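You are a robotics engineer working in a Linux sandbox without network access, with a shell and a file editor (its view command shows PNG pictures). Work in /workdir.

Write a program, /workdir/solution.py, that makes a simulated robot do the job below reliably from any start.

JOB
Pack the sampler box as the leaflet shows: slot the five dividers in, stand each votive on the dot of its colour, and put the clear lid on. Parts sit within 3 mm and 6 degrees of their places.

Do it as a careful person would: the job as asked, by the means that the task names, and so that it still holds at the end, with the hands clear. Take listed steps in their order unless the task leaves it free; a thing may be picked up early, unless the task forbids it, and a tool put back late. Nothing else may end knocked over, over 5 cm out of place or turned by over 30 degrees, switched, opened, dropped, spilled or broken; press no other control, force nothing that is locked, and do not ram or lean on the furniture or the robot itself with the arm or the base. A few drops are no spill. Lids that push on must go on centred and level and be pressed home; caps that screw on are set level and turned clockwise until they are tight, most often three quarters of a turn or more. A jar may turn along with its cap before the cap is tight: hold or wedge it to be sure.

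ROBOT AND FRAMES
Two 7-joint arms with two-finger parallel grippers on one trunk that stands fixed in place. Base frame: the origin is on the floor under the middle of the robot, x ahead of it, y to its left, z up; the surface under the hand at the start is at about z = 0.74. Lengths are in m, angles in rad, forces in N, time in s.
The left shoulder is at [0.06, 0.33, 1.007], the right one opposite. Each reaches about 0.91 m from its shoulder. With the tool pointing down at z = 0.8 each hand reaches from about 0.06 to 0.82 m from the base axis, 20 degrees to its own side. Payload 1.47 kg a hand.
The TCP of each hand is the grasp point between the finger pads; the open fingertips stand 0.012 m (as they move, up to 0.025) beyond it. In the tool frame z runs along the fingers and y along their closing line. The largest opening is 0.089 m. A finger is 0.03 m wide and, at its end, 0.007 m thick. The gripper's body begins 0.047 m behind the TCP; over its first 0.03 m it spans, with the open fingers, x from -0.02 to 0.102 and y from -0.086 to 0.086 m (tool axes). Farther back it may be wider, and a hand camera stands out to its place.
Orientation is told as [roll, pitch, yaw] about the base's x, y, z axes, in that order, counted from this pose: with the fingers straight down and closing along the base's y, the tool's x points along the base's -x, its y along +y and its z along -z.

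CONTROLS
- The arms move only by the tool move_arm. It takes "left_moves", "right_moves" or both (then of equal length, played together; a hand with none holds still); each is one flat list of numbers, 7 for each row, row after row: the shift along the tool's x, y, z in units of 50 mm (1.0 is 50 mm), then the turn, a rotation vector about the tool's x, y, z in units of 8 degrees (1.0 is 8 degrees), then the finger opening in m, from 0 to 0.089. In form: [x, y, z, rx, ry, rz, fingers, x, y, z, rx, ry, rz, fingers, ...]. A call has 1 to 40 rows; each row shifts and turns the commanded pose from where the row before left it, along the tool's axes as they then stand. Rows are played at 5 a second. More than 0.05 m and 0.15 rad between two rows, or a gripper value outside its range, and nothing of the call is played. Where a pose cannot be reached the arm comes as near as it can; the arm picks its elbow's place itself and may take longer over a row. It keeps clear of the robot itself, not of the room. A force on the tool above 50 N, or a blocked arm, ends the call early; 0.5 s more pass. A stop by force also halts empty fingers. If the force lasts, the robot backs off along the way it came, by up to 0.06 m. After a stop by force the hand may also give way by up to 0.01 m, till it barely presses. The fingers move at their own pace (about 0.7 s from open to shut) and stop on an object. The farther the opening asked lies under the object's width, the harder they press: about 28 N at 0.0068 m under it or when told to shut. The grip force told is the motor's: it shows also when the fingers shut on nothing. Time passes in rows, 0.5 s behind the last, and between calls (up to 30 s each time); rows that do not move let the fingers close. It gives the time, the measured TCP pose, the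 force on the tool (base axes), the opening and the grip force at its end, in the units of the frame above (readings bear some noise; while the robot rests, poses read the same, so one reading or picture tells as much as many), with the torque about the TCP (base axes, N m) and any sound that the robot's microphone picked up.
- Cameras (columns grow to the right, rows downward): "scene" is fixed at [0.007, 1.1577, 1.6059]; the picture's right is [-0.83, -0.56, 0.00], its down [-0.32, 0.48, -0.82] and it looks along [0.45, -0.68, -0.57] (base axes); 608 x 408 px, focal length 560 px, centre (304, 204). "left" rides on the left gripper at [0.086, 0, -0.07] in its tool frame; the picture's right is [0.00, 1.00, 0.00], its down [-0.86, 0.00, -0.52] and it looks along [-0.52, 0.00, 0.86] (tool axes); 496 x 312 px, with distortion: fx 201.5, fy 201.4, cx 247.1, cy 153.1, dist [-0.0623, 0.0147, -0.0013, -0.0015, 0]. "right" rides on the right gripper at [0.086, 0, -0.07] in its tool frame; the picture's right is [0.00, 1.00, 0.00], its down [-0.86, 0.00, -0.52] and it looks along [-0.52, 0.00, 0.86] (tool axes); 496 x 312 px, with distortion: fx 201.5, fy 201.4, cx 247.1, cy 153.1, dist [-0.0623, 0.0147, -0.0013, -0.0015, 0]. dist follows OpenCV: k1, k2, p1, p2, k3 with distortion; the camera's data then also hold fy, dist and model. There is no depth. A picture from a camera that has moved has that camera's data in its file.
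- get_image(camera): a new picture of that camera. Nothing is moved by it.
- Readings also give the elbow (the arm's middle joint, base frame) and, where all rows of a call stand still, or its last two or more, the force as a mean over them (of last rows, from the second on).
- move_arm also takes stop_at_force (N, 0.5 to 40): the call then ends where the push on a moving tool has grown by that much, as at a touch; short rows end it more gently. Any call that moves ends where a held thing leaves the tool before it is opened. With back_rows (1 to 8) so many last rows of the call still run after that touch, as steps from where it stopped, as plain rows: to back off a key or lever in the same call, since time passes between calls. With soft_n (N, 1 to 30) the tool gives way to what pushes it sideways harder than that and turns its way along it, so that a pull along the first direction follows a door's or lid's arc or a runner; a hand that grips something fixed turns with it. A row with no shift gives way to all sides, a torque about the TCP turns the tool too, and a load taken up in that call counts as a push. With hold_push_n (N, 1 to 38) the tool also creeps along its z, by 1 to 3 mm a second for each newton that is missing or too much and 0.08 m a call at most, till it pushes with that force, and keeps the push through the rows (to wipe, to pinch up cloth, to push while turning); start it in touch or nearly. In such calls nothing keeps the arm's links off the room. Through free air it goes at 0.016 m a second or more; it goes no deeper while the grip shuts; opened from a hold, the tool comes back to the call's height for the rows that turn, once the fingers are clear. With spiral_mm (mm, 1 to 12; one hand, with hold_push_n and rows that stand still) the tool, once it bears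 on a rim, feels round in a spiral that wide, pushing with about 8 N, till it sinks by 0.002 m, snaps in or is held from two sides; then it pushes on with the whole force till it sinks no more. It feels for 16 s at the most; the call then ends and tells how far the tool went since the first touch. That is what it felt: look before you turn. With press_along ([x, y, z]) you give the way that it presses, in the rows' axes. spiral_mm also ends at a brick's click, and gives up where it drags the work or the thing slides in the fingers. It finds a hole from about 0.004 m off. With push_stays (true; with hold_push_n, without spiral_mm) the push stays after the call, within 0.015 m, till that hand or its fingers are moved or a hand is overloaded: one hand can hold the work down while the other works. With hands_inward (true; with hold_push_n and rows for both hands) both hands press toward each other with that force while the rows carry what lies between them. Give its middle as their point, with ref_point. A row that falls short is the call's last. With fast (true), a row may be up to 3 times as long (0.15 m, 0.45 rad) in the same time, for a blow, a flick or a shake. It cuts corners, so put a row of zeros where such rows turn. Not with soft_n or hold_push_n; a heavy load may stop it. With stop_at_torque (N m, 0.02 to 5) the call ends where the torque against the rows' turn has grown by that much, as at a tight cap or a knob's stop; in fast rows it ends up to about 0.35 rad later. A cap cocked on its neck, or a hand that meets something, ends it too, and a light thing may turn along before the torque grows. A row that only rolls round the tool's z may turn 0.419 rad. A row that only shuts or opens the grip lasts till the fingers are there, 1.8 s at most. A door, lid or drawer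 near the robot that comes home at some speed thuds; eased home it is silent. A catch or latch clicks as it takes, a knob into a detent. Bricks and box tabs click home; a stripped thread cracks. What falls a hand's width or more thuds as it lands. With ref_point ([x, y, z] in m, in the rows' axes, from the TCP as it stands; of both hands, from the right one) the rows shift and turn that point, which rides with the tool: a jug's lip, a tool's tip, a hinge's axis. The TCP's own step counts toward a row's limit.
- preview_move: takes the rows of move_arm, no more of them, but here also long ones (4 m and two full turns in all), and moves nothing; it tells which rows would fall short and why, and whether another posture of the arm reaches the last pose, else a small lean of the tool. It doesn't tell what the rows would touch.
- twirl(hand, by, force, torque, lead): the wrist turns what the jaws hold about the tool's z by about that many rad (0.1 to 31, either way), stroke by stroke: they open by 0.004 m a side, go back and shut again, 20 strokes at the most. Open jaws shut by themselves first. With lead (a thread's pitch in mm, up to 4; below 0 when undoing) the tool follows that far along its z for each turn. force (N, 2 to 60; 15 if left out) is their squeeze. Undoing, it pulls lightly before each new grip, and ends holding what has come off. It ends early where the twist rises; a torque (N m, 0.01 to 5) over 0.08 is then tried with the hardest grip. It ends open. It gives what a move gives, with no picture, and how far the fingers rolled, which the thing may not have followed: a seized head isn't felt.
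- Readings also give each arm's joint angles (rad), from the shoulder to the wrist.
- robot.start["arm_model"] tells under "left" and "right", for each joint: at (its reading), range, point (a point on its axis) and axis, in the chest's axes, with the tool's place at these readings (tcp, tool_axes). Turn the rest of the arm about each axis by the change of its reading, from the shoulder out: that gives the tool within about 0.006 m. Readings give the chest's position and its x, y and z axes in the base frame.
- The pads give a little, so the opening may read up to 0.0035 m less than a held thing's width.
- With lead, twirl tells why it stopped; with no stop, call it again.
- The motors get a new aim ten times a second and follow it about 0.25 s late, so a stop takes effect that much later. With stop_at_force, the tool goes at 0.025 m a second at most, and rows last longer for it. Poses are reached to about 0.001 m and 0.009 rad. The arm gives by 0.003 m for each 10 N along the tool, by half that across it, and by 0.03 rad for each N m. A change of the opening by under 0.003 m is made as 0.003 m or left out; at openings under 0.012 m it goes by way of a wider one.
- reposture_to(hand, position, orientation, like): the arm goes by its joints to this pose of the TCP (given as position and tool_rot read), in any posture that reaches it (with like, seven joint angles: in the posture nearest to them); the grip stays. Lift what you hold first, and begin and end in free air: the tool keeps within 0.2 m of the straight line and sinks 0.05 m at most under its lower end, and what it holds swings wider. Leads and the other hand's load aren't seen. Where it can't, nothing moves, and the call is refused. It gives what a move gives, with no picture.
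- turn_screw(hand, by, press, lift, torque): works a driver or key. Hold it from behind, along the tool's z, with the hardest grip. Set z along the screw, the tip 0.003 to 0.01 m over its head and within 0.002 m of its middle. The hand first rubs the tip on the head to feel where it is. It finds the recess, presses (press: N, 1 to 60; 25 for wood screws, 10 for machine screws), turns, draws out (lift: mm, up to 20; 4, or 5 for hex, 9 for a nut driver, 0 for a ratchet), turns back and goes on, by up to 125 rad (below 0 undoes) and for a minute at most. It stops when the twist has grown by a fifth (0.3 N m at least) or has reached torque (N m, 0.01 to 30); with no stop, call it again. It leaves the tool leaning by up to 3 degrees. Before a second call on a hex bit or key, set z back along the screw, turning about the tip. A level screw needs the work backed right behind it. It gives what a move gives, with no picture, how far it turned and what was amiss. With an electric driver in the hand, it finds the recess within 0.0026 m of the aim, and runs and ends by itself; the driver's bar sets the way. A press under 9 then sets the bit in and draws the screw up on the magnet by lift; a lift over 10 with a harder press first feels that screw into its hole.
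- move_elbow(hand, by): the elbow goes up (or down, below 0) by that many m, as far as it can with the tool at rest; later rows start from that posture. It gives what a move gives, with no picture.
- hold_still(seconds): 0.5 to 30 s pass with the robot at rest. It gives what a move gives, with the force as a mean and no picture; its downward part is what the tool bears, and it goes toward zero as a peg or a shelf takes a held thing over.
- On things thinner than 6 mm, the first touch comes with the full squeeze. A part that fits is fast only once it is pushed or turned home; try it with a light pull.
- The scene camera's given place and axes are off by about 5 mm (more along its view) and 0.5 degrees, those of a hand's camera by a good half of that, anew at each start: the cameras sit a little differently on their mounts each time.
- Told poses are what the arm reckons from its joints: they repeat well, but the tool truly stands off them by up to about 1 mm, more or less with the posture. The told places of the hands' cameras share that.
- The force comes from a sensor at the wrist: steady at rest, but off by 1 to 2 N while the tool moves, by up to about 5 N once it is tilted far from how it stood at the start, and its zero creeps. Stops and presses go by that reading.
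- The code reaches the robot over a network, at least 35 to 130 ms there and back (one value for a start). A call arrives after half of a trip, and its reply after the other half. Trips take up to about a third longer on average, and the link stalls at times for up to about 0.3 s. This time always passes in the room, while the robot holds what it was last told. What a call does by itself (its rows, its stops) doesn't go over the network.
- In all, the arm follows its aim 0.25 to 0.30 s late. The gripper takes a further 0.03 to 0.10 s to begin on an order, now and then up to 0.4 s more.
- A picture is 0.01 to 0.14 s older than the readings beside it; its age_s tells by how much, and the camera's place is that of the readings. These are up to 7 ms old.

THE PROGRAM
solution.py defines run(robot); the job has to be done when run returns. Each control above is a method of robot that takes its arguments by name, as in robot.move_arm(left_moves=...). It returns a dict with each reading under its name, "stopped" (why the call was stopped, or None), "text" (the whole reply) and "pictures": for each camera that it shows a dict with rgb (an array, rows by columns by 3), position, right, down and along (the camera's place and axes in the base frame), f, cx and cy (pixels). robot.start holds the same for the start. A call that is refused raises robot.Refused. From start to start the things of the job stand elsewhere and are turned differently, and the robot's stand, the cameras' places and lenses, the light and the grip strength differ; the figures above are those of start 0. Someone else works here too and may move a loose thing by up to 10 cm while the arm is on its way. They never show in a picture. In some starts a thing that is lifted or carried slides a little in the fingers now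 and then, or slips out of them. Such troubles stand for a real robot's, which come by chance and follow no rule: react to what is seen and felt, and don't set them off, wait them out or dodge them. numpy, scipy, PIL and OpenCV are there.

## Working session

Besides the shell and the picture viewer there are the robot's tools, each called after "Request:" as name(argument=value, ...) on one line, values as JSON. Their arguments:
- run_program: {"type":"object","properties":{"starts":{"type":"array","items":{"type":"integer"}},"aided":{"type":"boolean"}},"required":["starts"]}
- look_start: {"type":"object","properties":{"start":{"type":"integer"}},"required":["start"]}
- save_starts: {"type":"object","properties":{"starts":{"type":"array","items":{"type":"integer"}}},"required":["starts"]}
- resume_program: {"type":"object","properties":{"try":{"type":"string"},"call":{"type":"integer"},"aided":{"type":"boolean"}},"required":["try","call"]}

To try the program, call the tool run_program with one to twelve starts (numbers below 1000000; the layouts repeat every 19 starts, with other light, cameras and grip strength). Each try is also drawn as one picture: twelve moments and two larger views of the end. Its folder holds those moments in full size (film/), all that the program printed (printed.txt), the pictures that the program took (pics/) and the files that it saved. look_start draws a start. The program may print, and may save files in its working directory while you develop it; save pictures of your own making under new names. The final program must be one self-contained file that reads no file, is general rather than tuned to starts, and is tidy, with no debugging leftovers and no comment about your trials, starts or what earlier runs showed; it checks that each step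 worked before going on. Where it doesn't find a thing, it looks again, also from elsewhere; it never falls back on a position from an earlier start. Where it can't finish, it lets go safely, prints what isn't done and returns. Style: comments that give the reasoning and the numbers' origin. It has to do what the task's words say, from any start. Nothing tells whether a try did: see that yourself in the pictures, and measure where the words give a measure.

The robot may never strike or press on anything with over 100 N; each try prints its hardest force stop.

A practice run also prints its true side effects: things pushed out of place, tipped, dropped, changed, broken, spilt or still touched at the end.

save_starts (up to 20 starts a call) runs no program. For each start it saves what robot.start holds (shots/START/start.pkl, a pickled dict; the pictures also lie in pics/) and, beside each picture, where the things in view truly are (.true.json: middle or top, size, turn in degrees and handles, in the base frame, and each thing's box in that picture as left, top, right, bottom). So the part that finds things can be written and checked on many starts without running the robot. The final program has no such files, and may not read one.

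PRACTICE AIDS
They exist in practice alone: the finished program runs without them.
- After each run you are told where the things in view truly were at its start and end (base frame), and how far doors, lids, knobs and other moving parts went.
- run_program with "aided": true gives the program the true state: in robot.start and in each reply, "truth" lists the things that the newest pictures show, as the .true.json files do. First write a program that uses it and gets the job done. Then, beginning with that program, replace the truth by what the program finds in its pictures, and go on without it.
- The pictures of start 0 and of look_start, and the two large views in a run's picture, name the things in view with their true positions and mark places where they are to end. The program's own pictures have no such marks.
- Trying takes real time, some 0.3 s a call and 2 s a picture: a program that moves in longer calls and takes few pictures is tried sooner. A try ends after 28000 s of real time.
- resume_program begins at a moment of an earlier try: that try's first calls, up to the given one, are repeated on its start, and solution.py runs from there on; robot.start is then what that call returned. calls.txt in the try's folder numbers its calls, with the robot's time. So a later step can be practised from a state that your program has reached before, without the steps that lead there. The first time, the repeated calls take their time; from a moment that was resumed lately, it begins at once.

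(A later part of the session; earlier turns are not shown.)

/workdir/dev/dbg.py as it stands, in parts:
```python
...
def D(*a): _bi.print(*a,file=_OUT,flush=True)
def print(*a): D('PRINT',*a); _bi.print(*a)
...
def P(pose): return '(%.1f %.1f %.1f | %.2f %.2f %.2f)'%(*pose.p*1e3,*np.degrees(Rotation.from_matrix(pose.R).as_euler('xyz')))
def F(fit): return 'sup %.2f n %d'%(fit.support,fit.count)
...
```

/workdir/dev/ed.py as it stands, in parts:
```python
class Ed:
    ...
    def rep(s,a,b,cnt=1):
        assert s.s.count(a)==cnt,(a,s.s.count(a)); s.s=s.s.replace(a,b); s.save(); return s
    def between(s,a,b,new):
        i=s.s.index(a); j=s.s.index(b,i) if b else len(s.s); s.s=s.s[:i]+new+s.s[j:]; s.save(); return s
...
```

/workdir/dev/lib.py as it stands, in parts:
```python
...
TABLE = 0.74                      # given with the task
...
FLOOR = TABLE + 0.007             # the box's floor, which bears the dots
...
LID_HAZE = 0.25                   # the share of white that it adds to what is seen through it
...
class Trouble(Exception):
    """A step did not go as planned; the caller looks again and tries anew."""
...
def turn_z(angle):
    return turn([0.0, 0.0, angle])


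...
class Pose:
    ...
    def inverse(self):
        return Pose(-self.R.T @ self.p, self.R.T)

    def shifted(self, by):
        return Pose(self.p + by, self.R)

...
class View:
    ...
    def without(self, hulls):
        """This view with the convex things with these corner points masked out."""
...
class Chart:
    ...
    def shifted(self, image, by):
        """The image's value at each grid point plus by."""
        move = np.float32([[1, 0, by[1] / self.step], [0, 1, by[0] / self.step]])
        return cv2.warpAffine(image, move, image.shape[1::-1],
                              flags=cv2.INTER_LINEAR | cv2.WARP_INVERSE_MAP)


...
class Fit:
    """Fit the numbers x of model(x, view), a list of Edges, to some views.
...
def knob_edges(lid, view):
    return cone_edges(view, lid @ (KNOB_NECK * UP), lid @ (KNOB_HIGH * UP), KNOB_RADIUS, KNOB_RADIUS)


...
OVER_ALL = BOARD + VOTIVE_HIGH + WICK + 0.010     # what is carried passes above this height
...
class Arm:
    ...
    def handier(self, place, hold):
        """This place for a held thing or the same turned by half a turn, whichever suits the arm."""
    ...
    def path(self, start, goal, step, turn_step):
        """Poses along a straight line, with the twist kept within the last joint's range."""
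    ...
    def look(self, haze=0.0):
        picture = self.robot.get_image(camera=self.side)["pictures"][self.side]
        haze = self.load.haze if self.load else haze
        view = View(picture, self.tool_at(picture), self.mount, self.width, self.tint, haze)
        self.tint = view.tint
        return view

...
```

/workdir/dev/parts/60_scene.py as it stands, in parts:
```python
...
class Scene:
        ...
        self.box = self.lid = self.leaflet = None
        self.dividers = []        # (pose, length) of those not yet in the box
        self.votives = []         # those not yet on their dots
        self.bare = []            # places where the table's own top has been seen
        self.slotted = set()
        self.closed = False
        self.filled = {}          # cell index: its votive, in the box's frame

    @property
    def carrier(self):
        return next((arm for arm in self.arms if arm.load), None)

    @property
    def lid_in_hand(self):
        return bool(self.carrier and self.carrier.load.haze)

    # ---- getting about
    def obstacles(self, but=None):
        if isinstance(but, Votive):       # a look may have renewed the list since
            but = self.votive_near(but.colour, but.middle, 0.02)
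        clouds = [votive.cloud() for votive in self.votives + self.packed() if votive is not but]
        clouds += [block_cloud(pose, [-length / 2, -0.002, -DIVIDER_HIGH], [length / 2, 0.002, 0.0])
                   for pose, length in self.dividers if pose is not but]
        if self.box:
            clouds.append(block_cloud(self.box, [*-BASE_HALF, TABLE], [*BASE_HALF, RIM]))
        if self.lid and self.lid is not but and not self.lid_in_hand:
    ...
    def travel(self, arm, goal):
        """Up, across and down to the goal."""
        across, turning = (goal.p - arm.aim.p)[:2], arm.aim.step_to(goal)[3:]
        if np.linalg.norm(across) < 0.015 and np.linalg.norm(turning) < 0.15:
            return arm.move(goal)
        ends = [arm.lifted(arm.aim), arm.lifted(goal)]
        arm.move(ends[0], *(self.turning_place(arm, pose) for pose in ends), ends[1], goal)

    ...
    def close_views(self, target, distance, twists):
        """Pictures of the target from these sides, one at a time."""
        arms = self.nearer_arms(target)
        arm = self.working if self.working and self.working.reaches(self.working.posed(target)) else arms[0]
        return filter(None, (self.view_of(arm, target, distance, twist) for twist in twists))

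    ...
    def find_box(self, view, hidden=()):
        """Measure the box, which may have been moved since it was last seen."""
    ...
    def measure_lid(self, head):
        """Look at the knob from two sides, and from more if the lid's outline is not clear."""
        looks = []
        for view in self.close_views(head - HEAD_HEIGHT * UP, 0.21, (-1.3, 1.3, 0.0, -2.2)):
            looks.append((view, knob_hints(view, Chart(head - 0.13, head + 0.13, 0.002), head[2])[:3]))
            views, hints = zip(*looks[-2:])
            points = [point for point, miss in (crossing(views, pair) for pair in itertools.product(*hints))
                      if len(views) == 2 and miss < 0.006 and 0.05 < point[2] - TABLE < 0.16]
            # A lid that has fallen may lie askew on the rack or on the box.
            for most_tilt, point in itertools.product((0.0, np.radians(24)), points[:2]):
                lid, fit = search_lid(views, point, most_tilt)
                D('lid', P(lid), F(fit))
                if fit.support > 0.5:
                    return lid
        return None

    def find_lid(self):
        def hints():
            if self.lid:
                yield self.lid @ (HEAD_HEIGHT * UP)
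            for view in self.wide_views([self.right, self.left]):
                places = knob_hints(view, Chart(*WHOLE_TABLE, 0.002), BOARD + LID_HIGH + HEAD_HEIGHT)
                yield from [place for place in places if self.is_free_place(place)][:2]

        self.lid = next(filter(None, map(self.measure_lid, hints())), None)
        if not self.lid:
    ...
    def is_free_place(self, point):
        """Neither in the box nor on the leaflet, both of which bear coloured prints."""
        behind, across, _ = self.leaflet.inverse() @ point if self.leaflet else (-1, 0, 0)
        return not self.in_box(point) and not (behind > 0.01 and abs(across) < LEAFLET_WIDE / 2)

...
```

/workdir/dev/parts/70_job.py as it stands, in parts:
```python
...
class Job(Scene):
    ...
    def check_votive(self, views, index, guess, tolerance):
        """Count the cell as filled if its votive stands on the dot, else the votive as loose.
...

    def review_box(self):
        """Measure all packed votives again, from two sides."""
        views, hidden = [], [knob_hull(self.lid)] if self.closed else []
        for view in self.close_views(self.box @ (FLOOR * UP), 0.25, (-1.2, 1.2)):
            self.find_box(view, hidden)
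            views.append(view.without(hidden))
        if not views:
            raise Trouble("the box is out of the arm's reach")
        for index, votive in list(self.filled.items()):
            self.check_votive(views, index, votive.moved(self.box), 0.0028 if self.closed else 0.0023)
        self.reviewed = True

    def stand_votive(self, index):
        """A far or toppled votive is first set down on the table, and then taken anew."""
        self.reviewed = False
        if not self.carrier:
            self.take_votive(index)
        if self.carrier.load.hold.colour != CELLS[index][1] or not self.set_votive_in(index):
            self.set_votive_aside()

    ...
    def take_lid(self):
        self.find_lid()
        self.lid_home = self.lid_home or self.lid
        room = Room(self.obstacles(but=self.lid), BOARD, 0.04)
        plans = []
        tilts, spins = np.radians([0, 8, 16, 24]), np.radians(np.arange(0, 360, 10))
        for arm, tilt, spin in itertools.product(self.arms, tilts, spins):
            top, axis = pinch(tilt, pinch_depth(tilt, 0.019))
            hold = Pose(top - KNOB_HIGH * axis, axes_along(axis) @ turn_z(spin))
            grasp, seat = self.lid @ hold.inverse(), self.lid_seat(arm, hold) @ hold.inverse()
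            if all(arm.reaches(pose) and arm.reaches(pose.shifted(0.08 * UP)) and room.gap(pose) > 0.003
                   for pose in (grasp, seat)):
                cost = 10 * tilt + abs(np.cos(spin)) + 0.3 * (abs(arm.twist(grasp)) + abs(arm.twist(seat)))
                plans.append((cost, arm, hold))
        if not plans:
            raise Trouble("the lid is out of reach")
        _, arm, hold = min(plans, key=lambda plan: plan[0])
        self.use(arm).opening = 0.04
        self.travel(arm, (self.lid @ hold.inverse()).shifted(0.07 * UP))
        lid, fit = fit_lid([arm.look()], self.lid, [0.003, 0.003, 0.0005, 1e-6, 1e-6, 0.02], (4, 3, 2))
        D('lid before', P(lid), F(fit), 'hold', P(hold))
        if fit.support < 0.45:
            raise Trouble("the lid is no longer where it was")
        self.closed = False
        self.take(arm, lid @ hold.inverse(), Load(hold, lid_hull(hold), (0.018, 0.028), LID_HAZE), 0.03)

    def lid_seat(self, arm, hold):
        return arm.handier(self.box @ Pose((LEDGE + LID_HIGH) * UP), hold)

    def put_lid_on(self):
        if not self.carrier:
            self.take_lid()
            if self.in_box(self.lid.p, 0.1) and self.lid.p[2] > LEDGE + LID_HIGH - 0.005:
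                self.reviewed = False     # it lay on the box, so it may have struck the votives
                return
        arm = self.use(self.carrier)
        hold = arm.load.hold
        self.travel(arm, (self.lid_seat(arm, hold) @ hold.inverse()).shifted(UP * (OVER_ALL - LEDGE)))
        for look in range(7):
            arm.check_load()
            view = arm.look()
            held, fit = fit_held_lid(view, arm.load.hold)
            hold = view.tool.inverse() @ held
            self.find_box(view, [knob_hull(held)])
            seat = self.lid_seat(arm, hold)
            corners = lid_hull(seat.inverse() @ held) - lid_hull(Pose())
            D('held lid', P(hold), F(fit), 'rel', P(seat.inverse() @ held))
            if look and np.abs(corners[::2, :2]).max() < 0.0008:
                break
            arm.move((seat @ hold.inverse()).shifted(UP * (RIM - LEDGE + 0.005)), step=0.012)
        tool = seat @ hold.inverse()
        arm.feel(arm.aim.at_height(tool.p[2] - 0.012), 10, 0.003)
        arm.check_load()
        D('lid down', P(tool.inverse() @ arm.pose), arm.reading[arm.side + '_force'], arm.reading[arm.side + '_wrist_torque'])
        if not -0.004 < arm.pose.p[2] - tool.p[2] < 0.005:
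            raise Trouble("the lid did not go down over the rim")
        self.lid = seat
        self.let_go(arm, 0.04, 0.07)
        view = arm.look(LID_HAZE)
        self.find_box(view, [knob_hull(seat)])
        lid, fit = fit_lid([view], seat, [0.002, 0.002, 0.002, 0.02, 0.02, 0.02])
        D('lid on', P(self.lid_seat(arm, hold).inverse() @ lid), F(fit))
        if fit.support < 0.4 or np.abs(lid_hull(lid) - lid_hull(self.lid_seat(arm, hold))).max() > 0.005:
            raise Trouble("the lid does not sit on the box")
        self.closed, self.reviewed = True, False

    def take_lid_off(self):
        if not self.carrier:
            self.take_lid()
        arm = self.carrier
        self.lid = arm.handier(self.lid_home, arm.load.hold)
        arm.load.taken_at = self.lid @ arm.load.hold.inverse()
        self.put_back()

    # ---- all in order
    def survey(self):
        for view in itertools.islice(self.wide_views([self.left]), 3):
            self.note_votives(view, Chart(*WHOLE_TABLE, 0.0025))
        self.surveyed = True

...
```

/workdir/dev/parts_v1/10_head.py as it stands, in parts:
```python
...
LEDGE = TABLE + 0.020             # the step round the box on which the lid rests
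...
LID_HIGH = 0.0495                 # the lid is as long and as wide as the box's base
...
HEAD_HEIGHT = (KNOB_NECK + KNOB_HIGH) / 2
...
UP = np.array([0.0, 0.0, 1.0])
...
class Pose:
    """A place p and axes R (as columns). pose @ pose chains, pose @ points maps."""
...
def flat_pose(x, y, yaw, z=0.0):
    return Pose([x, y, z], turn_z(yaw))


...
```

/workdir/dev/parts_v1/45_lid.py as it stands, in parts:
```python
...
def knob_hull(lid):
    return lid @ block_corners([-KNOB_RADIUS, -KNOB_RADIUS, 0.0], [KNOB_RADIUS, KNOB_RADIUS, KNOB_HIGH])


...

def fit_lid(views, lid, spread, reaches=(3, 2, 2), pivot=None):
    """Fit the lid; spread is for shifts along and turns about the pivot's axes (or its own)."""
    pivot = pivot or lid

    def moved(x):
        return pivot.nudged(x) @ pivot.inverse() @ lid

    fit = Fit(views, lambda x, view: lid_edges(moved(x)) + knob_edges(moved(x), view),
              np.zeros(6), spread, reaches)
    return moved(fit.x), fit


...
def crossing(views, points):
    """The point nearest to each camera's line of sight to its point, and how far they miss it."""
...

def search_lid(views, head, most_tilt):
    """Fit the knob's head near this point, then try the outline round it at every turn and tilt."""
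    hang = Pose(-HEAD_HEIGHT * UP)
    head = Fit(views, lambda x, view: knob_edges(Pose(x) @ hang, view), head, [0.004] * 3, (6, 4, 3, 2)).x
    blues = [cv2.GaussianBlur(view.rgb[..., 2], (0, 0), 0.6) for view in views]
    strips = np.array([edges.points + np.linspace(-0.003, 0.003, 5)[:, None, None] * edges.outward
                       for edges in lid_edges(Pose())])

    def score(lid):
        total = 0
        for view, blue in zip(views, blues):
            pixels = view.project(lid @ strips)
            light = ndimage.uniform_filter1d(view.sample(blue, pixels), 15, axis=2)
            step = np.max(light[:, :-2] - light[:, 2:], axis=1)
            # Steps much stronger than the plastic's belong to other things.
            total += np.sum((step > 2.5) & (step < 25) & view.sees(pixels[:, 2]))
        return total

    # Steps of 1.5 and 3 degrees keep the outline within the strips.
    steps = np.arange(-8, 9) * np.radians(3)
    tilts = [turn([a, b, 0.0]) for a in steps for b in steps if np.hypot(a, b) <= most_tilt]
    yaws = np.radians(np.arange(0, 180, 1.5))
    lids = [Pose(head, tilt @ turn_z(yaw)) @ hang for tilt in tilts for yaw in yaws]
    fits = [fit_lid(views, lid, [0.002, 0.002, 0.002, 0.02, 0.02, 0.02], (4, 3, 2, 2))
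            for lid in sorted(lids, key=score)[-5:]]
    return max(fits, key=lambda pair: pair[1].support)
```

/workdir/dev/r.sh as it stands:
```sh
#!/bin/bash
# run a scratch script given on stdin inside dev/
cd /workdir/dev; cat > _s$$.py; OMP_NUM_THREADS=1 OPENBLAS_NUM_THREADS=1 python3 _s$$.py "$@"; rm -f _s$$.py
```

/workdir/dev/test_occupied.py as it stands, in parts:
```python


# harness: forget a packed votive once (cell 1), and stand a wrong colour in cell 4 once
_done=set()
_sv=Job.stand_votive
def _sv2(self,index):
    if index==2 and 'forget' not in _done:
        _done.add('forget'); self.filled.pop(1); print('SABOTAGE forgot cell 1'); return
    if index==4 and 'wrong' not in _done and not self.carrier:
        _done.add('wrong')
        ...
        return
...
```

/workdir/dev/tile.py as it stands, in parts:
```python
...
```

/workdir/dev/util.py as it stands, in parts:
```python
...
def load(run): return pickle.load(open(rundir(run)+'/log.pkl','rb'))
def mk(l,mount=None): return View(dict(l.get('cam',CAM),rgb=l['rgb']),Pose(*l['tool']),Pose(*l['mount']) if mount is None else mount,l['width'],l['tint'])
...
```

View /workdir/v/lid.png

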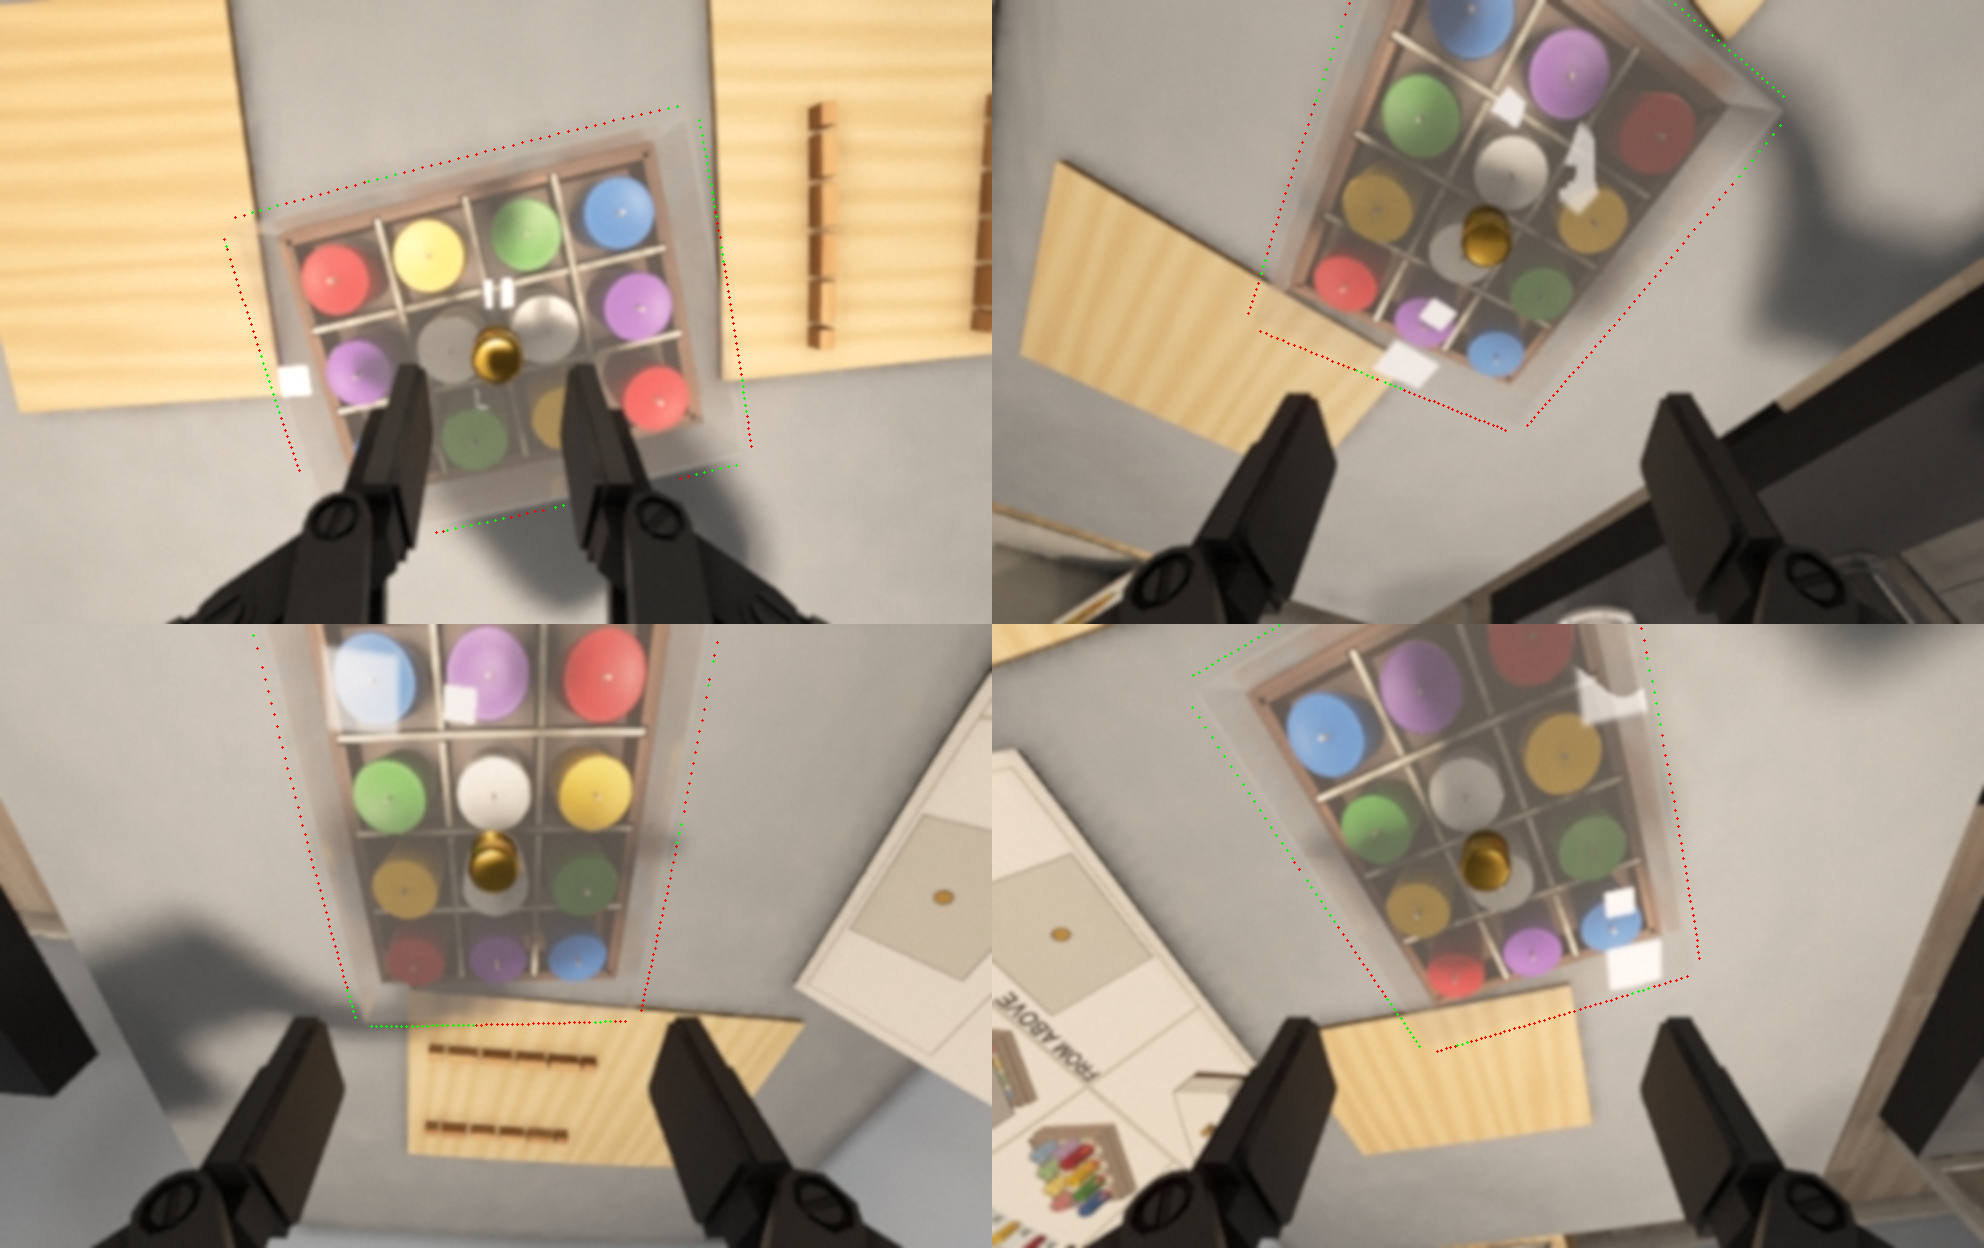

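```bash
cd /workdir; grep -H "^lid before.*sup 0.[34]" runs/0{3[4-9],4}*_start*/dbg.txt | cut -c1-120; grep -n "KNOB\|HEAD_HEIGHT\|LID_HIGH" dev/parts/10_head.py; cd dev; ./r.sh <<'E'
from util import *
import re,os
num=r'(-?\d+\.?\d*)'
hang=Pose(-HEAD_HEIGHT*UP); R=[]
for f in sorted(glob.glob('/workdir/runs/04*_start*/log.pkl')+glob.glob('/workdir/runs/03[3-9]_start*/log.pkl')):
    d=os.path.dirname(f); txt=open(d+'/dbg.txt').read()
    if '\nlid on' not in txt: continue
    L=pickle.load(open(f,'rb'))
    if d.endswith('049_start508'): ls=L[135:137]; m=('612.8','-97.6','98.4')
    else:
        ls=L[-2:]
        if not all('review_box' in l['tag'] for l in ls): continue
        m=re.findall(r'\nbox \(%s %s \S+ \| \S+ \S+ %s'%((num,)*3),txt)[-1]
    box=flat_pose(float(m[0])/1e3,float(m[1])/1e3,np.radians(float(m[2])))
    vs=[mk(l) for l in ls]; seat=box@((LEDGE+LID_HIGH+HEAD_HEIGHT)*UP); row=[]
    for off in ([0,0,0],[0,0.005,-0.0075],[0.004,0,-0.0075],[0,0,-0.006]):
        g=seat+off
        fit=Fit(vs,lambda x,v:knob_edges(Pose(x)@hang,v),g,[0.004]*3,(6,4,3,2))
        row+=[*(fit.x-g)*1e3,fit.support,fit.count]
    R.append(row)
R=np.array(R); print(len(R))
for k in range(4):
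    a=R[:,5*k:5*k+5]; n=np.linalg.norm(a[:,:3],axis=1)
    print('mean',a.mean(0).round(2),'sd',a.std(0).round(2),'dist',np.sort(n)[[0,1,-3,-2,-1]].round(1),'sup',np.sort(a[:,3])[[0,1,2,-1]].round(2),'n',a[:,4].min())
print(R[-1,:5].round(2),R[-2,:5].round(2),R[-3,:5].round(2))
E
```

```text
runs/049_start508/dbg.txt:lid before (771.0 796.5 867.8 | -0.41 -17.40 1.16) sup 0.35 n 116 hold (-8.1 0.0 33.7 | 162.17
47:LID_HIGH = 0.0495                 # the lid is as long and as wide as the box's base
49:KNOB_RADIUS, KNOB_NECK, KNOB_HIGH = 0.012, 0.013, 0.0245     # the head sits on a neck
50:HEAD_HEIGHT = (KNOB_NECK + KNOB_HIGH) / 2
49
mean [ 0.19  0.54  0.87  0.79 69.84] sd [0.53 0.42 0.43 0.06 5.65] dist [0.6 0.6 1.8 2.  2.2] sup [0.65 0.66 0.67 0.92] n 57.0
mean [-0.18 -3.77  5.77  0.66 57.9 ] sd [ 0.61  0.94  3.08  0.14 12.14] dist [ 3.6  4.2  9.9  9.9 10.1] sup [0.39 0.39 0.4  0.86] n 34.0
mean [-3.35 -0.15  4.74  0.68 59.84] sd [0.8  0.79 3.9  0.1  8.76] dist [3.6 3.8 9.3 9.4 9.5] sup [0.44 0.5  0.51 0.9 ] n 39.0
mean [ 0.2   0.48  6.75  0.79 69.1 ] sd [0.54 0.48 0.57 0.07 6.31] dist [4.7 5.4 7.5 7.7 7.8] sup [0.6  0.64 0.65 0.93] n 53.0
[-0.68 -0.41 -0.63  0.65 57.  ] [ 0.75  0.86  0.62  0.69 61.  ] [-0.81  0.54  0.78  0.66 58.  ]
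```

```bash
cd /workdir/dev; ./r.sh <<'E'
from util import *
import re,os
num=r'(-?\d+\.?\d*)'
hang=Pose(-HEAD_HEIGHT*UP); R=[]
for f in sorted(glob.glob('/workdir/runs/04*_start*/log.pkl')+glob.glob('/workdir/runs/03*_start*/log.pkl')):
    d=os.path.dirname(f); txt=open(d+'/dbg.txt').read()
    if '\nlid (' not in txt: continue
    L=pickle.load(open(f,'rb')); pics=[]
    for l in txt.split('\n'):
        m=re.match(r'\s+\[pic (\d+)',l)
        if m: pics.append(int(m.group(1)))
        m=re.match(r'lid \(%s %s %s \| %s %s %s\) sup %s'%((num,)*7),l)
        if m:
            a=[float(x) for x in m.groups()]
            lid=Pose(np.array(a[:3])/1e3,Rotation.from_euler('xyz',a[3:6],degrees=True).as_matrix())
            vs=[mk(L[i]) for i in pics[-2:]]
            fit=Fit(vs,lambda x,v:knob_edges(Pose(x)@hang,v),lid@(HEAD_HEIGHT*UP),[0.004]*3,(6,4,3,2))
            R.append([*a,fit.support,fit.count])
R=np.array(R); false=R[:,1]>500
print(len(R),'true knob sup',np.sort(R[~false,7])[:12].round(2),'\nfalse',np.sort(R[false,7])[-12:].round(2), 'false outline',np.sort(R[false,6])[-5:])
print(R[~false][np.argsort(R[~false,7])[:5]].round(2))
E
```

```text
168 true knob sup [0.65 0.65 0.65 0.66 0.67 0.67 0.72 0.81 0.84 0.85 0.85 0.85] 
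false [0.5  0.5  0.51 0.52 0.53 0.54 0.55 0.55 0.55 0.57 0.57 0.59] false outline [0.47 0.47 0.48 0.5  0.61]
[[612.9  -98.1  809.5   -1.77  -0.32  19.18   0.23   0.65  57.  ]
 [612.7  -99.2  806.9   -1.77  -0.19  13.69   0.19   0.65  57.  ]
 [607.8  -98.9  810.6    5.95  12.18  47.73   0.23   0.65  57.  ]
 [610.7  -99.   811.6    1.4    7.55  66.58   0.26   0.66  58.  ]
 [606.8  -97.6  811.5    3.43  14.07  10.84   0.35   0.67  59.  ]]
```

```bash
cd /workdir/dev; python3 - <<'E'
from ed import Ed
e=Ed('45_lid.py')
e.rep('''def fit_lid(views, lid, spread''','''def fit_knob(views, head):
    """Fit the middle of the knob's head."""
    fit = Fit(views, lambda x, view: knob_edges(Pose(x - HEAD_HEIGHT * UP), view), head, [0.004] * 3,
              (6, 4, 3, 2))
    return fit.x, fit


def fit_lid(views, lid, spread''')
e.between('def search_lid(views, head, most_tilt):','    blues = [','''def search_lid(views, head, most_tilt):
    """Try the lid's outline round this knob's head at every turn and tilt."""
''')
e.rep("Pose(head, tilt @ turn_z(yaw)) @ hang for","Pose(head, tilt @ turn_z(yaw)) @ Pose(-HEAD_HEIGHT * UP) for")
e=Ed('60_scene.py')
e.between('            points = [point for point, miss in (crossing','                D(\'lid\', P(lid)','''            # A lid that has fallen may lie askew on the rack, or with its knob 0.13 m up on the votives.
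            points = [point for point, miss in (crossing(views, pair) for pair in itertools.product(*hints))
                      if len(views) == 2 and miss < 0.006 and 0.05 < point[2] - TABLE < 0.14]
            heads = [head for head, fit in (fit_knob(views, point) for point in points) if fit.support > 0.6]
            for most_tilt, point in itertools.product((0.0, np.radians(24)), heads[:2]):
                lid, fit = search_lid(views, point, most_tilt)
''')
e.rep('''                yield from [place for place in places if self.is_free_place(place)][:2]
''','''                yield from [place for place in places if self.is_free_place(place)][:2]
            yield self.seated_lid @ (HEAD_HEIGHT * UP)
''')
e.rep('''    # ---- getting about
''','''    @property
    def seated_lid(self):
        return self.box @ Pose((LEDGE + LID_HIGH) * UP)

    # ---- getting about
''')
e=Ed('70_job.py')
e.between('    def review_box(self):','    def stand_votive','''    def review_box(self):
        """Measure all packed votives again from two sides, and the lid if it is on."""
        views = []
        for view in self.close_views(self.box @ (FLOOR * UP), 0.25, (-1.2, 1.2)):
            self.find_box(view, [knob_hull(self.seated_lid)] * self.closed)
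            views.append(view)
        if not views:
            raise Trouble("the box is out of the arm's reach")
        self.reviewed = True
        if self.closed:
            self.check_lid(views)
            views = [view.without([knob_hull(self.lid)]) for view in views]
        for index, votive in list(self.filled.items()):
            self.check_votive(views, index, votive.moved(self.box), 0.0028 if self.closed else 0.0023)

''')
e.rep('''    def lid_seat(self, arm, hold):
        return arm.handier(self.box @ Pose((LEDGE + LID_HIGH) * UP), hold)

''','')
e.rep("self.lid_seat(arm, hold) @ hold.inverse()\n            if all","arm.handier(self.seated_lid, hold) @ hold.inverse()\n            if all")
e.rep("        self.travel(arm, (self.lid_seat(arm, hold) @ hold.inverse()).shifted(UP * (OVER_ALL - LEDGE)))\n","        seat = arm.handier(self.seated_lid, hold)\n        self.travel(arm, (seat @ hold.inverse()).shifted(UP * (OVER_ALL - LEDGE)))\n")
e.rep("            seat = self.lid_seat(arm, hold)\n","            seat = arm.handier(self.seated_lid, hold)\n")
e.rep("self.lid.p[2] > LEDGE + LID_HIGH - 0.005","self.lid.p[2] > self.seated_lid.p[2] - 0.005")
e.between("        view = arm.look(LID_HAZE)\n","    def take_lid_off",'''        self.closed, self.reviewed = True, False

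    def check_lid(self, views):
        """The outline may not show against a light table, but the knob does.

        With any part of the lid caught on the rim, the knob would stand 7 mm too high.
        """
        self.lid = self.seated_lid
        head, fit = fit_knob(views, self.lid @ (HEAD_HEIGHT * UP))
        D('lid on', np.round((self.lid.inverse() @ head - HEAD_HEIGHT * UP) * 1e3, 1), F(fit))
        if fit.support < 0.5 or np.linalg.norm(head - self.lid @ (HEAD_HEIGHT * UP)) > 0.003:
            self.closed = False
            raise Trouble("the lid does not sit on the box")

''')
E
grep -n "lid_seat" parts/* *.py | grep -v "^lib\|^final_v1"; sed -n '/def measure_lid/,/def is_free_place/p' parts/60_scene.py; ./build.sh dev/dbg.py; awk 'length>112' parts/*.py | grep -v "D('" 
```

```text
    def measure_lid(self, head):
        """Look at the knob from two sides, and from more if the lid's outline is not clear."""
        looks = []
        for view in self.close_views(head - HEAD_HEIGHT * UP, 0.21, (-1.3, 1.3, 0.0, -2.2)):
            looks.append((view, knob_hints(view, Chart(head - 0.13, head + 0.13, 0.002), head[2])[:3]))
            views, hints = zip(*looks[-2:])
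            # A lid that has fallen may lie askew on the rack, or with its knob 0.13 m up on the votives.
            points = [point for point, miss in (crossing(views, pair) for pair in itertools.product(*hints))
                      if len(views) == 2 and miss < 0.006 and 0.05 < point[2] - TABLE < 0.14]
            heads = [head for head, fit in (fit_knob(views, point) for point in points) if fit.support > 0.6]
            for most_tilt, point in itertools.product((0.0, np.radians(24)), heads[:2]):
                lid, fit = search_lid(views, point, most_tilt)
                D('lid', P(lid), F(fit))
                if fit.support > 0.5:
                    return lid
        return None

    def find_lid(self):
        def hints():
            if self.lid:
                yield self.lid @ (HEAD_HEIGHT * UP)
            for view in self.wide_views([self.right, self.left]):
                places = knob_hints(view, Chart(*WHOLE_TABLE, 0.002), BOARD + LID_HIGH + HEAD_HEIGHT)
                yield from [place for place in places if self.is_free_place(place)][:2]
            yield self.seated_lid @ (HEAD_HEIGHT * UP)

        self.lid = next(filter(None, map(self.measure_lid, hints())), None)
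        if not self.lid:
            raise Trouble("the lid is nowhere to be seen")

    # ---- the votives
    def is_free_place(self, point):
```

```bash
cd /workdir/dev; python3 - <<'E'
from ed import Ed
e=Ed('60_scene.py')
e.rep('''            heads = [head for head, fit in (fit_knob(views, point) for point in points) if fit.support > 0.6]
            for most_tilt, point in itertools.product((0.0, np.radians(24)), heads[:2]):
''','''            for most_tilt, point in itertools.product((0.0, np.radians(24)), points[:2]):
''')
e=Ed('45_lid.py')
e.rep('''    """Try the lid's outline round this knob's head at every turn and tilt."""
''','''    """Fit the knob's head near this point, then try the outline round it at every turn and tilt."""
    head, _ = fit_knob(views, head)
''')
E
./build.sh dev/dbg.py dev/test_occupied.py
```

```text
(no output)
```

Request:
run_program(starts=[508,130,447], aided=true)

```text
start 508: the program ran to its end; ended at 1291 s after 628 calls; force stops 0; side effects: none; picture: runs/050_start508/film.png
truly, at the start (base frame, m): sampler box middle [0.612, -0.098, 0.757], turned -81.0 degrees; long divider middle [0.719, -0.373, 0.762], turned -90.0 degrees; long divider middle [0.688, -0.373, 0.762], turned -90.0 degrees; short divider middle [0.657, -0.373, 0.762], turned -90.0 degrees; short divider middle [0.626, -0.373, 0.762], turned -90.0 degrees; short divider middle [0.595, -0.373, 0.762], turned -90.0 degrees; votive middle [0.676, 0.22, 0.773], turned -90.0 degrees; votive middle [0.904, 0.276, 0.765], turned 71.0 degrees; votive middle [0.609, 0.153, 0.773], turned -90.0 degrees; votive middle [0.743, 0.22, 0.773], turned -90.0 degrees; votive middle [0.76, 0.059, 0.773], turned 158.0 degrees;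 votive middle [0.676, 0.153, 0.773], turned -90.0 degrees; votive middle [0.654, 0.34, 0.765], turned 9.0 degrees; votive middle [0.609, 0.086, 0.773], turned -90.0 degrees; votive middle [0.743, 0.153, 0.773], turned -90.0 degrees; votive middle [0.609, 0.22, 0.773], turned -90.0 degrees
truly, at the end (base frame, m): sampler box middle [0.613, -0.097, 0.757], turned -82.0 degrees; long divider middle [0.587, -0.101, 0.761], turned 98.0 degrees; long divider middle [0.639, -0.093, 0.761], turned 98.0 degrees; short divider middle [0.62, -0.149, 0.761], turned 9.0 degrees; short divider middle [0.613, -0.097, 0.761], turned 9.0 degrees; short divider middle [0.606, -0.046, 0.761], turned 8.0 degrees; votive middle [0.572, -0.182, 0.772], turned -79.0 degrees; votive middle [0.565, -0.131, 0.772], turned 87.0 degrees; votive middle [0.668, -0.115, 0.772], turned -174.0 degrees; votive middle [0.676, -0.166, 0.772], turned -147.0 degrees; votive middle [0.601, -0.021, 0.772], turned 52.0 degrees; votive middle [0.608, -0.072, 0.772], turned -112.0 degrees; votive middle [0.617, -0.123, 0.772], turned -24.0 degrees; votive middle [0.625, -0.174, 0.772], turned -99.0 degrees; votive middle [0.55, -0.029, 0.772], turned -67.0 degrees; votive middle [0.558, -0.08, 0.772], turned -138.0 degrees
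stand votive 2 (green) on its dot: the left arm: stopped in row 6 (left hand): the held thing left the tool; the commanded pose is now the measured one
SABOTAGE forgot cell 1
stand votive 2 (green) on its dot: the votive met something on the way down
stand votive 9 (red) on its dot: the left arm: stopped in row 7 (left hand): the held thing left the tool; the commanded pose is now the measured one
The box is packed and closed.

start 130: the program ran to its end; ended at 1026 s after 517 calls; force stops 0; side effects: none; picture: runs/050_start130/film.png
truly, at the start (base frame, m): sampler box middle [0.639, -0.119, 0.757], turned 174.0 degrees; long divider middle [0.669, -0.373, 0.762], turned -90.0 degrees; long divider middle [0.638, -0.373, 0.762], turned -90.0 degrees; short divider middle [0.607, -0.373, 0.762], turned -90.0 degrees; short divider middle [0.576, -0.373, 0.762], turned -90.0 degrees; short divider middle [0.545, -0.373, 0.762], turned -90.0 degrees; votive middle [0.618, 0.221, 0.773], turned -89.0 degrees; votive middle [0.736, 0.067, 0.773], turned -41.0 degrees; votive middle [0.553, 0.153, 0.773], turned -89.0 degrees; votive middle [0.685, 0.223, 0.773], turned -89.0 degrees; votive middle [0.687, 0.335, 0.765], turned -65.0 degrees; votive middle [0.62, 0.154, 0.773], turned -89.0 degrees; votive middle [0.766, 0.309, 0.765], turned 139.0 degrees; votive middle [0.554, 0.086, 0.773], turned -89.0 degrees; votive middle [0.687, 0.156, 0.773], turned -89.0 degrees; votive middle [0.551, 0.22, 0.773], turned -89.0 degrees
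truly, at the end (base frame, m): sampler box middle [0.639, -0.119, 0.757], turned 174.0 degrees; long divider middle [0.636, -0.145, 0.761], turned -6.0 degrees; long divider middle [0.641, -0.093, 0.761], turned -6.0 degrees; short divider middle [0.587, -0.114, 0.761], turned -96.0 degrees; short divider middle [0.638, -0.119, 0.761], turned -96.0 degrees; short divider middle [0.69, -0.125, 0.761], turned -96.0 degrees; votive middle [0.566, -0.06, 0.772], turned -116.0 degrees; votive middle [0.66, -0.174, 0.772], turned -32.0 degrees; votive middle [0.67, -0.071, 0.772], turned -78.0 degrees; votive middle [0.555, -0.164, 0.772], turned -40.0 degrees; votive middle [0.562, -0.113, 0.772], turned -119.0 degrees; votive middle [0.664, -0.122, 0.772], turned -126.0 degrees; votive middle [0.612, -0.118, 0.772], turned 178.0 degrees; votive middle [0.716, -0.128, 0.772], turned -79.0 degrees; votive middle [0.721, -0.077, 0.772], turned -121.0 degrees; votive middle [0.607, -0.169, 0.772], turned -8.0 degrees
SABOTAGE forgot cell 1
stand votive 2 (green) on its dot: the votive met something on the way down
The box is packed and closed.

start 447: the program ran to its end; ended at 1373 s after 636 calls; force stops 0; side effects: none; picture: runs/050_start447/film.png
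truly, at the start (base frame, m): sampler box middle [0.522, -0.132, 0.757], turned 3.0 degrees; long divider middle [0.619, -0.373, 0.762], turned -90.0 degrees; long divider middle [0.588, -0.373, 0.762], turned -90.0 degrees; short divider middle [0.557, -0.373, 0.762], turned -90.0 degrees; short divider middle [0.526, -0.373, 0.762], turned -90.0 degrees; short divider middle [0.495, -0.373, 0.762], turned -90.0 degrees; votive middle [0.576, 0.22, 0.773], turned -90.0 degrees; votive middle [0.643, 0.086, 0.773], turned -90.0 degrees; votive middle [0.509, 0.153, 0.773], turned -90.0 degrees; votive middle [0.643, 0.22, 0.773], turned -90.0 degrees; votive middle [0.701, 0.068, 0.773], turned 90.0 degrees; votive middle [0.576, 0.153, 0.773], turned -90.0 degrees; votive middle [0.87, 0.295, 0.765], turned 122.0 degrees; votive middle [0.509, 0.086, 0.773], turned -90.0 degrees; votive middle [0.643, 0.153, 0.773], turned -90.0 degrees; votive middle [0.509, 0.22, 0.773], turned -90.0 degrees
truly, at the end (base frame, m): sampler box middle [0.522, -0.131, 0.757], turned 3.0 degrees; long divider middle [0.521, -0.105, 0.761], turned 3.0 degrees; long divider middle [0.524, -0.157, 0.761], turned 3.0 degrees; short divider middle [0.575, -0.128, 0.761], turned -87.0 degrees; short divider middle [0.523, -0.131, 0.761], turned -87.0 degrees; short divider middle [0.471, -0.133, 0.761], turned -87.0 degrees; votive middle [0.603, -0.179, 0.772], turned 0.0 degrees; votive middle [0.551, -0.182, 0.772], turned -63.0 degrees; votive middle [0.499, -0.185, 0.772], turned -105.0 degrees; votive middle [0.598, -0.076, 0.772], turned -120.0 degrees; votive middle [0.601, -0.127, 0.772], turned 86.0 degrees; votive middle [0.548, -0.13, 0.772], turned 144.0 degrees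; votive middle [0.497, -0.134, 0.772], turned 88.0 degrees; votive middle [0.445, -0.134, 0.772], turned -21.0 degrees; votive middle [0.448, -0.187, 0.772], turned -97.0 degrees; votive middle [0.546, -0.079, 0.772], turned 126.0 degrees
stand votive 1 (blue) on its dot: the fingers met something on the way down
SABOTAGE forgot cell 1
stand votive 2 (green) on its dot: the votive met something on the way down
SABOTAGE wrong colour in cell 4 white
stand votive 5 (purple) on its dot: the votive met something on the way down
The box is packed and closed.
```

```bash
cd /workdir; grep -hE "^(mount|lid on|cpu)" runs/050_start*/dbg.txt | cut -c1-110; for s in 508 130 447; do grep "^check" runs/050_start$s/dbg.txt | tail -12 | awk '{printf "%s ",$NF}'; echo; done; n=$(grep -n "fingers met" runs/050_start447/dbg.txt | head -1 | cut -d: -f1); sed -n "$((n-14)),$((n+12))p" runs/050_start447/dbg.txt | grep -v "^votive [^b]" | cut -c1-130
```

```text
mount left [ 0.5 -1.1 -1.3 -3.9  9.4  1. ] (640.0 -119.2 0.0 | 0.00 0.00 174.08) sup 0.99 n 1434
mount right [-2.6 -1.2 -0.1  3.5 -5.1  0.7] (638.8 -119.8 0.0 | 0.00 0.00 173.91) sup 0.97 n 1395
lid on [-0.5 -0.6  0.6] sup 0.80 n 70
cpu 101.591151587
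mount left [-1.3 -0.7  0.2 -2.6  8.1 -0.3] (522.1 -132.5 0.0 | 0.00 0.00 2.49) sup 0.95 n 1356
mount right [ 2.3  2.8 -3.4  0.5 -0.4  1.8] (521.9 -131.7 0.0 | 0.00 0.00 2.69) sup 0.99 n 1416
lid on [0.4 1.2 1.1] sup 0.73 n 64
cpu 146.83743635
mount left [-1.9  3.2  2.9 -5.   0.6 -1.8] (611.1 -99.2 0.0 | 0.00 0.00 98.38) sup 0.96 n 1367
mount right [-1.  -3.1  3.9 -4.4  3.  -1.2] (612.4 -97.6 0.0 | 0.00 0.00 98.55) sup 0.98 n 1393
lid on [ 0.6 -0.9  0.8] sup 0.83 n 73
cpu 124.629186726
0.6 0.6 1.0 2.1 0.8 0.8 1.2 1.2 1.3 0.7 0.9 1.3 
1.4 1.1 0.7 0.5 0.6 0.3 1.6 1.8 1.1 0.9 1.3 1.0 
0.7 0.3 0.3 1.2 0.2 1.1 0.5 1.2 0.8 0.2 0.7 0.7 
plan left blue(643.5 152.3 772.6 | -0.00 0.00 1.00)! hold blue(0.0 0.0 32.6 | 0.00 0.00 -1.00) gap 7.6
  mv l n=14 t=297.5 p=[643.8, 153.0, 890.1] miss=[0.2, -0.8, 0.1] [0.2, 0.3, -0.1] F=[0.0, -0.2, -0.2] w=0.0500/0 el=[0.25, 0.29, 
  [pic 42 left take_votive/stand_votive/_sv2 t=298 cpu=17]
votive blue(643.1 152.6 772.5 | -0.00 0.00 1.00)! sup 0.77 n 34 hinted old
votive blue(643.2 220.2 772.3 | -0.00 0.00 1.00)! sup 0.89 n 39 hinted old
near blue(643.1 152.6 772.5 | -0.00 0.00 1.00) rise 0.5
  mv l n=2 t=299.2 p=[644.0, 153.0, 890.1] miss=[0.6, -0.6, 0.4] [-0.0, -0.2, -0.4] F=[0.0, -0.2, 0.0] w=0.0500/0 el=[0.26, 0.29, 
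  mv l n=3 t=300.5 p=[643.0, 153.2, 850.3] miss=[-0.4, -0.6, 0.2] [0.0, -0.1, 0.1] F=[0.3, 0.2, -0.2] w=0.0500/0 el=[0.26, 0.29, 1
  mv l n=10 t=302.8 p=[644.1, 153.3, 821.2] miss=[0.6, -0.9, -15.7] [0.1, 0.0, 0.1] F=[0.7, -0.5, 0.8] w=0.0500/0 el=[0.27, 0.29, 
PRINT stand votive 1 (blue) on its dot: the fingers met something on the way down
  mv l n=6 t=304.7 p=[643.6, 152.4, 875.0] miss=[-0.3, 0.9, -0.0] [-0.1, -0.1, 0.0] F=[0.4, -0.1, -0.3] w=0.0500/0 el=[0.26, 0.29,
  mv l n=7 t=306.9 p=[622.0, 157.4, 881.3] miss=[0.1, 0.2, 0.4] [0.0, 0.0, -0.1] F=[0.6, -0.2, -0.2] w=0.0888/0 el=[0.24, 0.3, 1.2
  [pic 43 left view_of/<genexpr>/inspect t=307 cpu=18]
votive blue(643.1 152.6 772.5 | -0.00 0.00 1.00) sup 0.00 n 0  old
votive blue(643.1 220.4 772.1 | -0.00 0.00 1.00)! sup 0.83 n 29 hinted old
votive blue(665.9 174.7 761.9 | -0.00 -0.00 1.00) sup 0.63 n 19 hinted 
```

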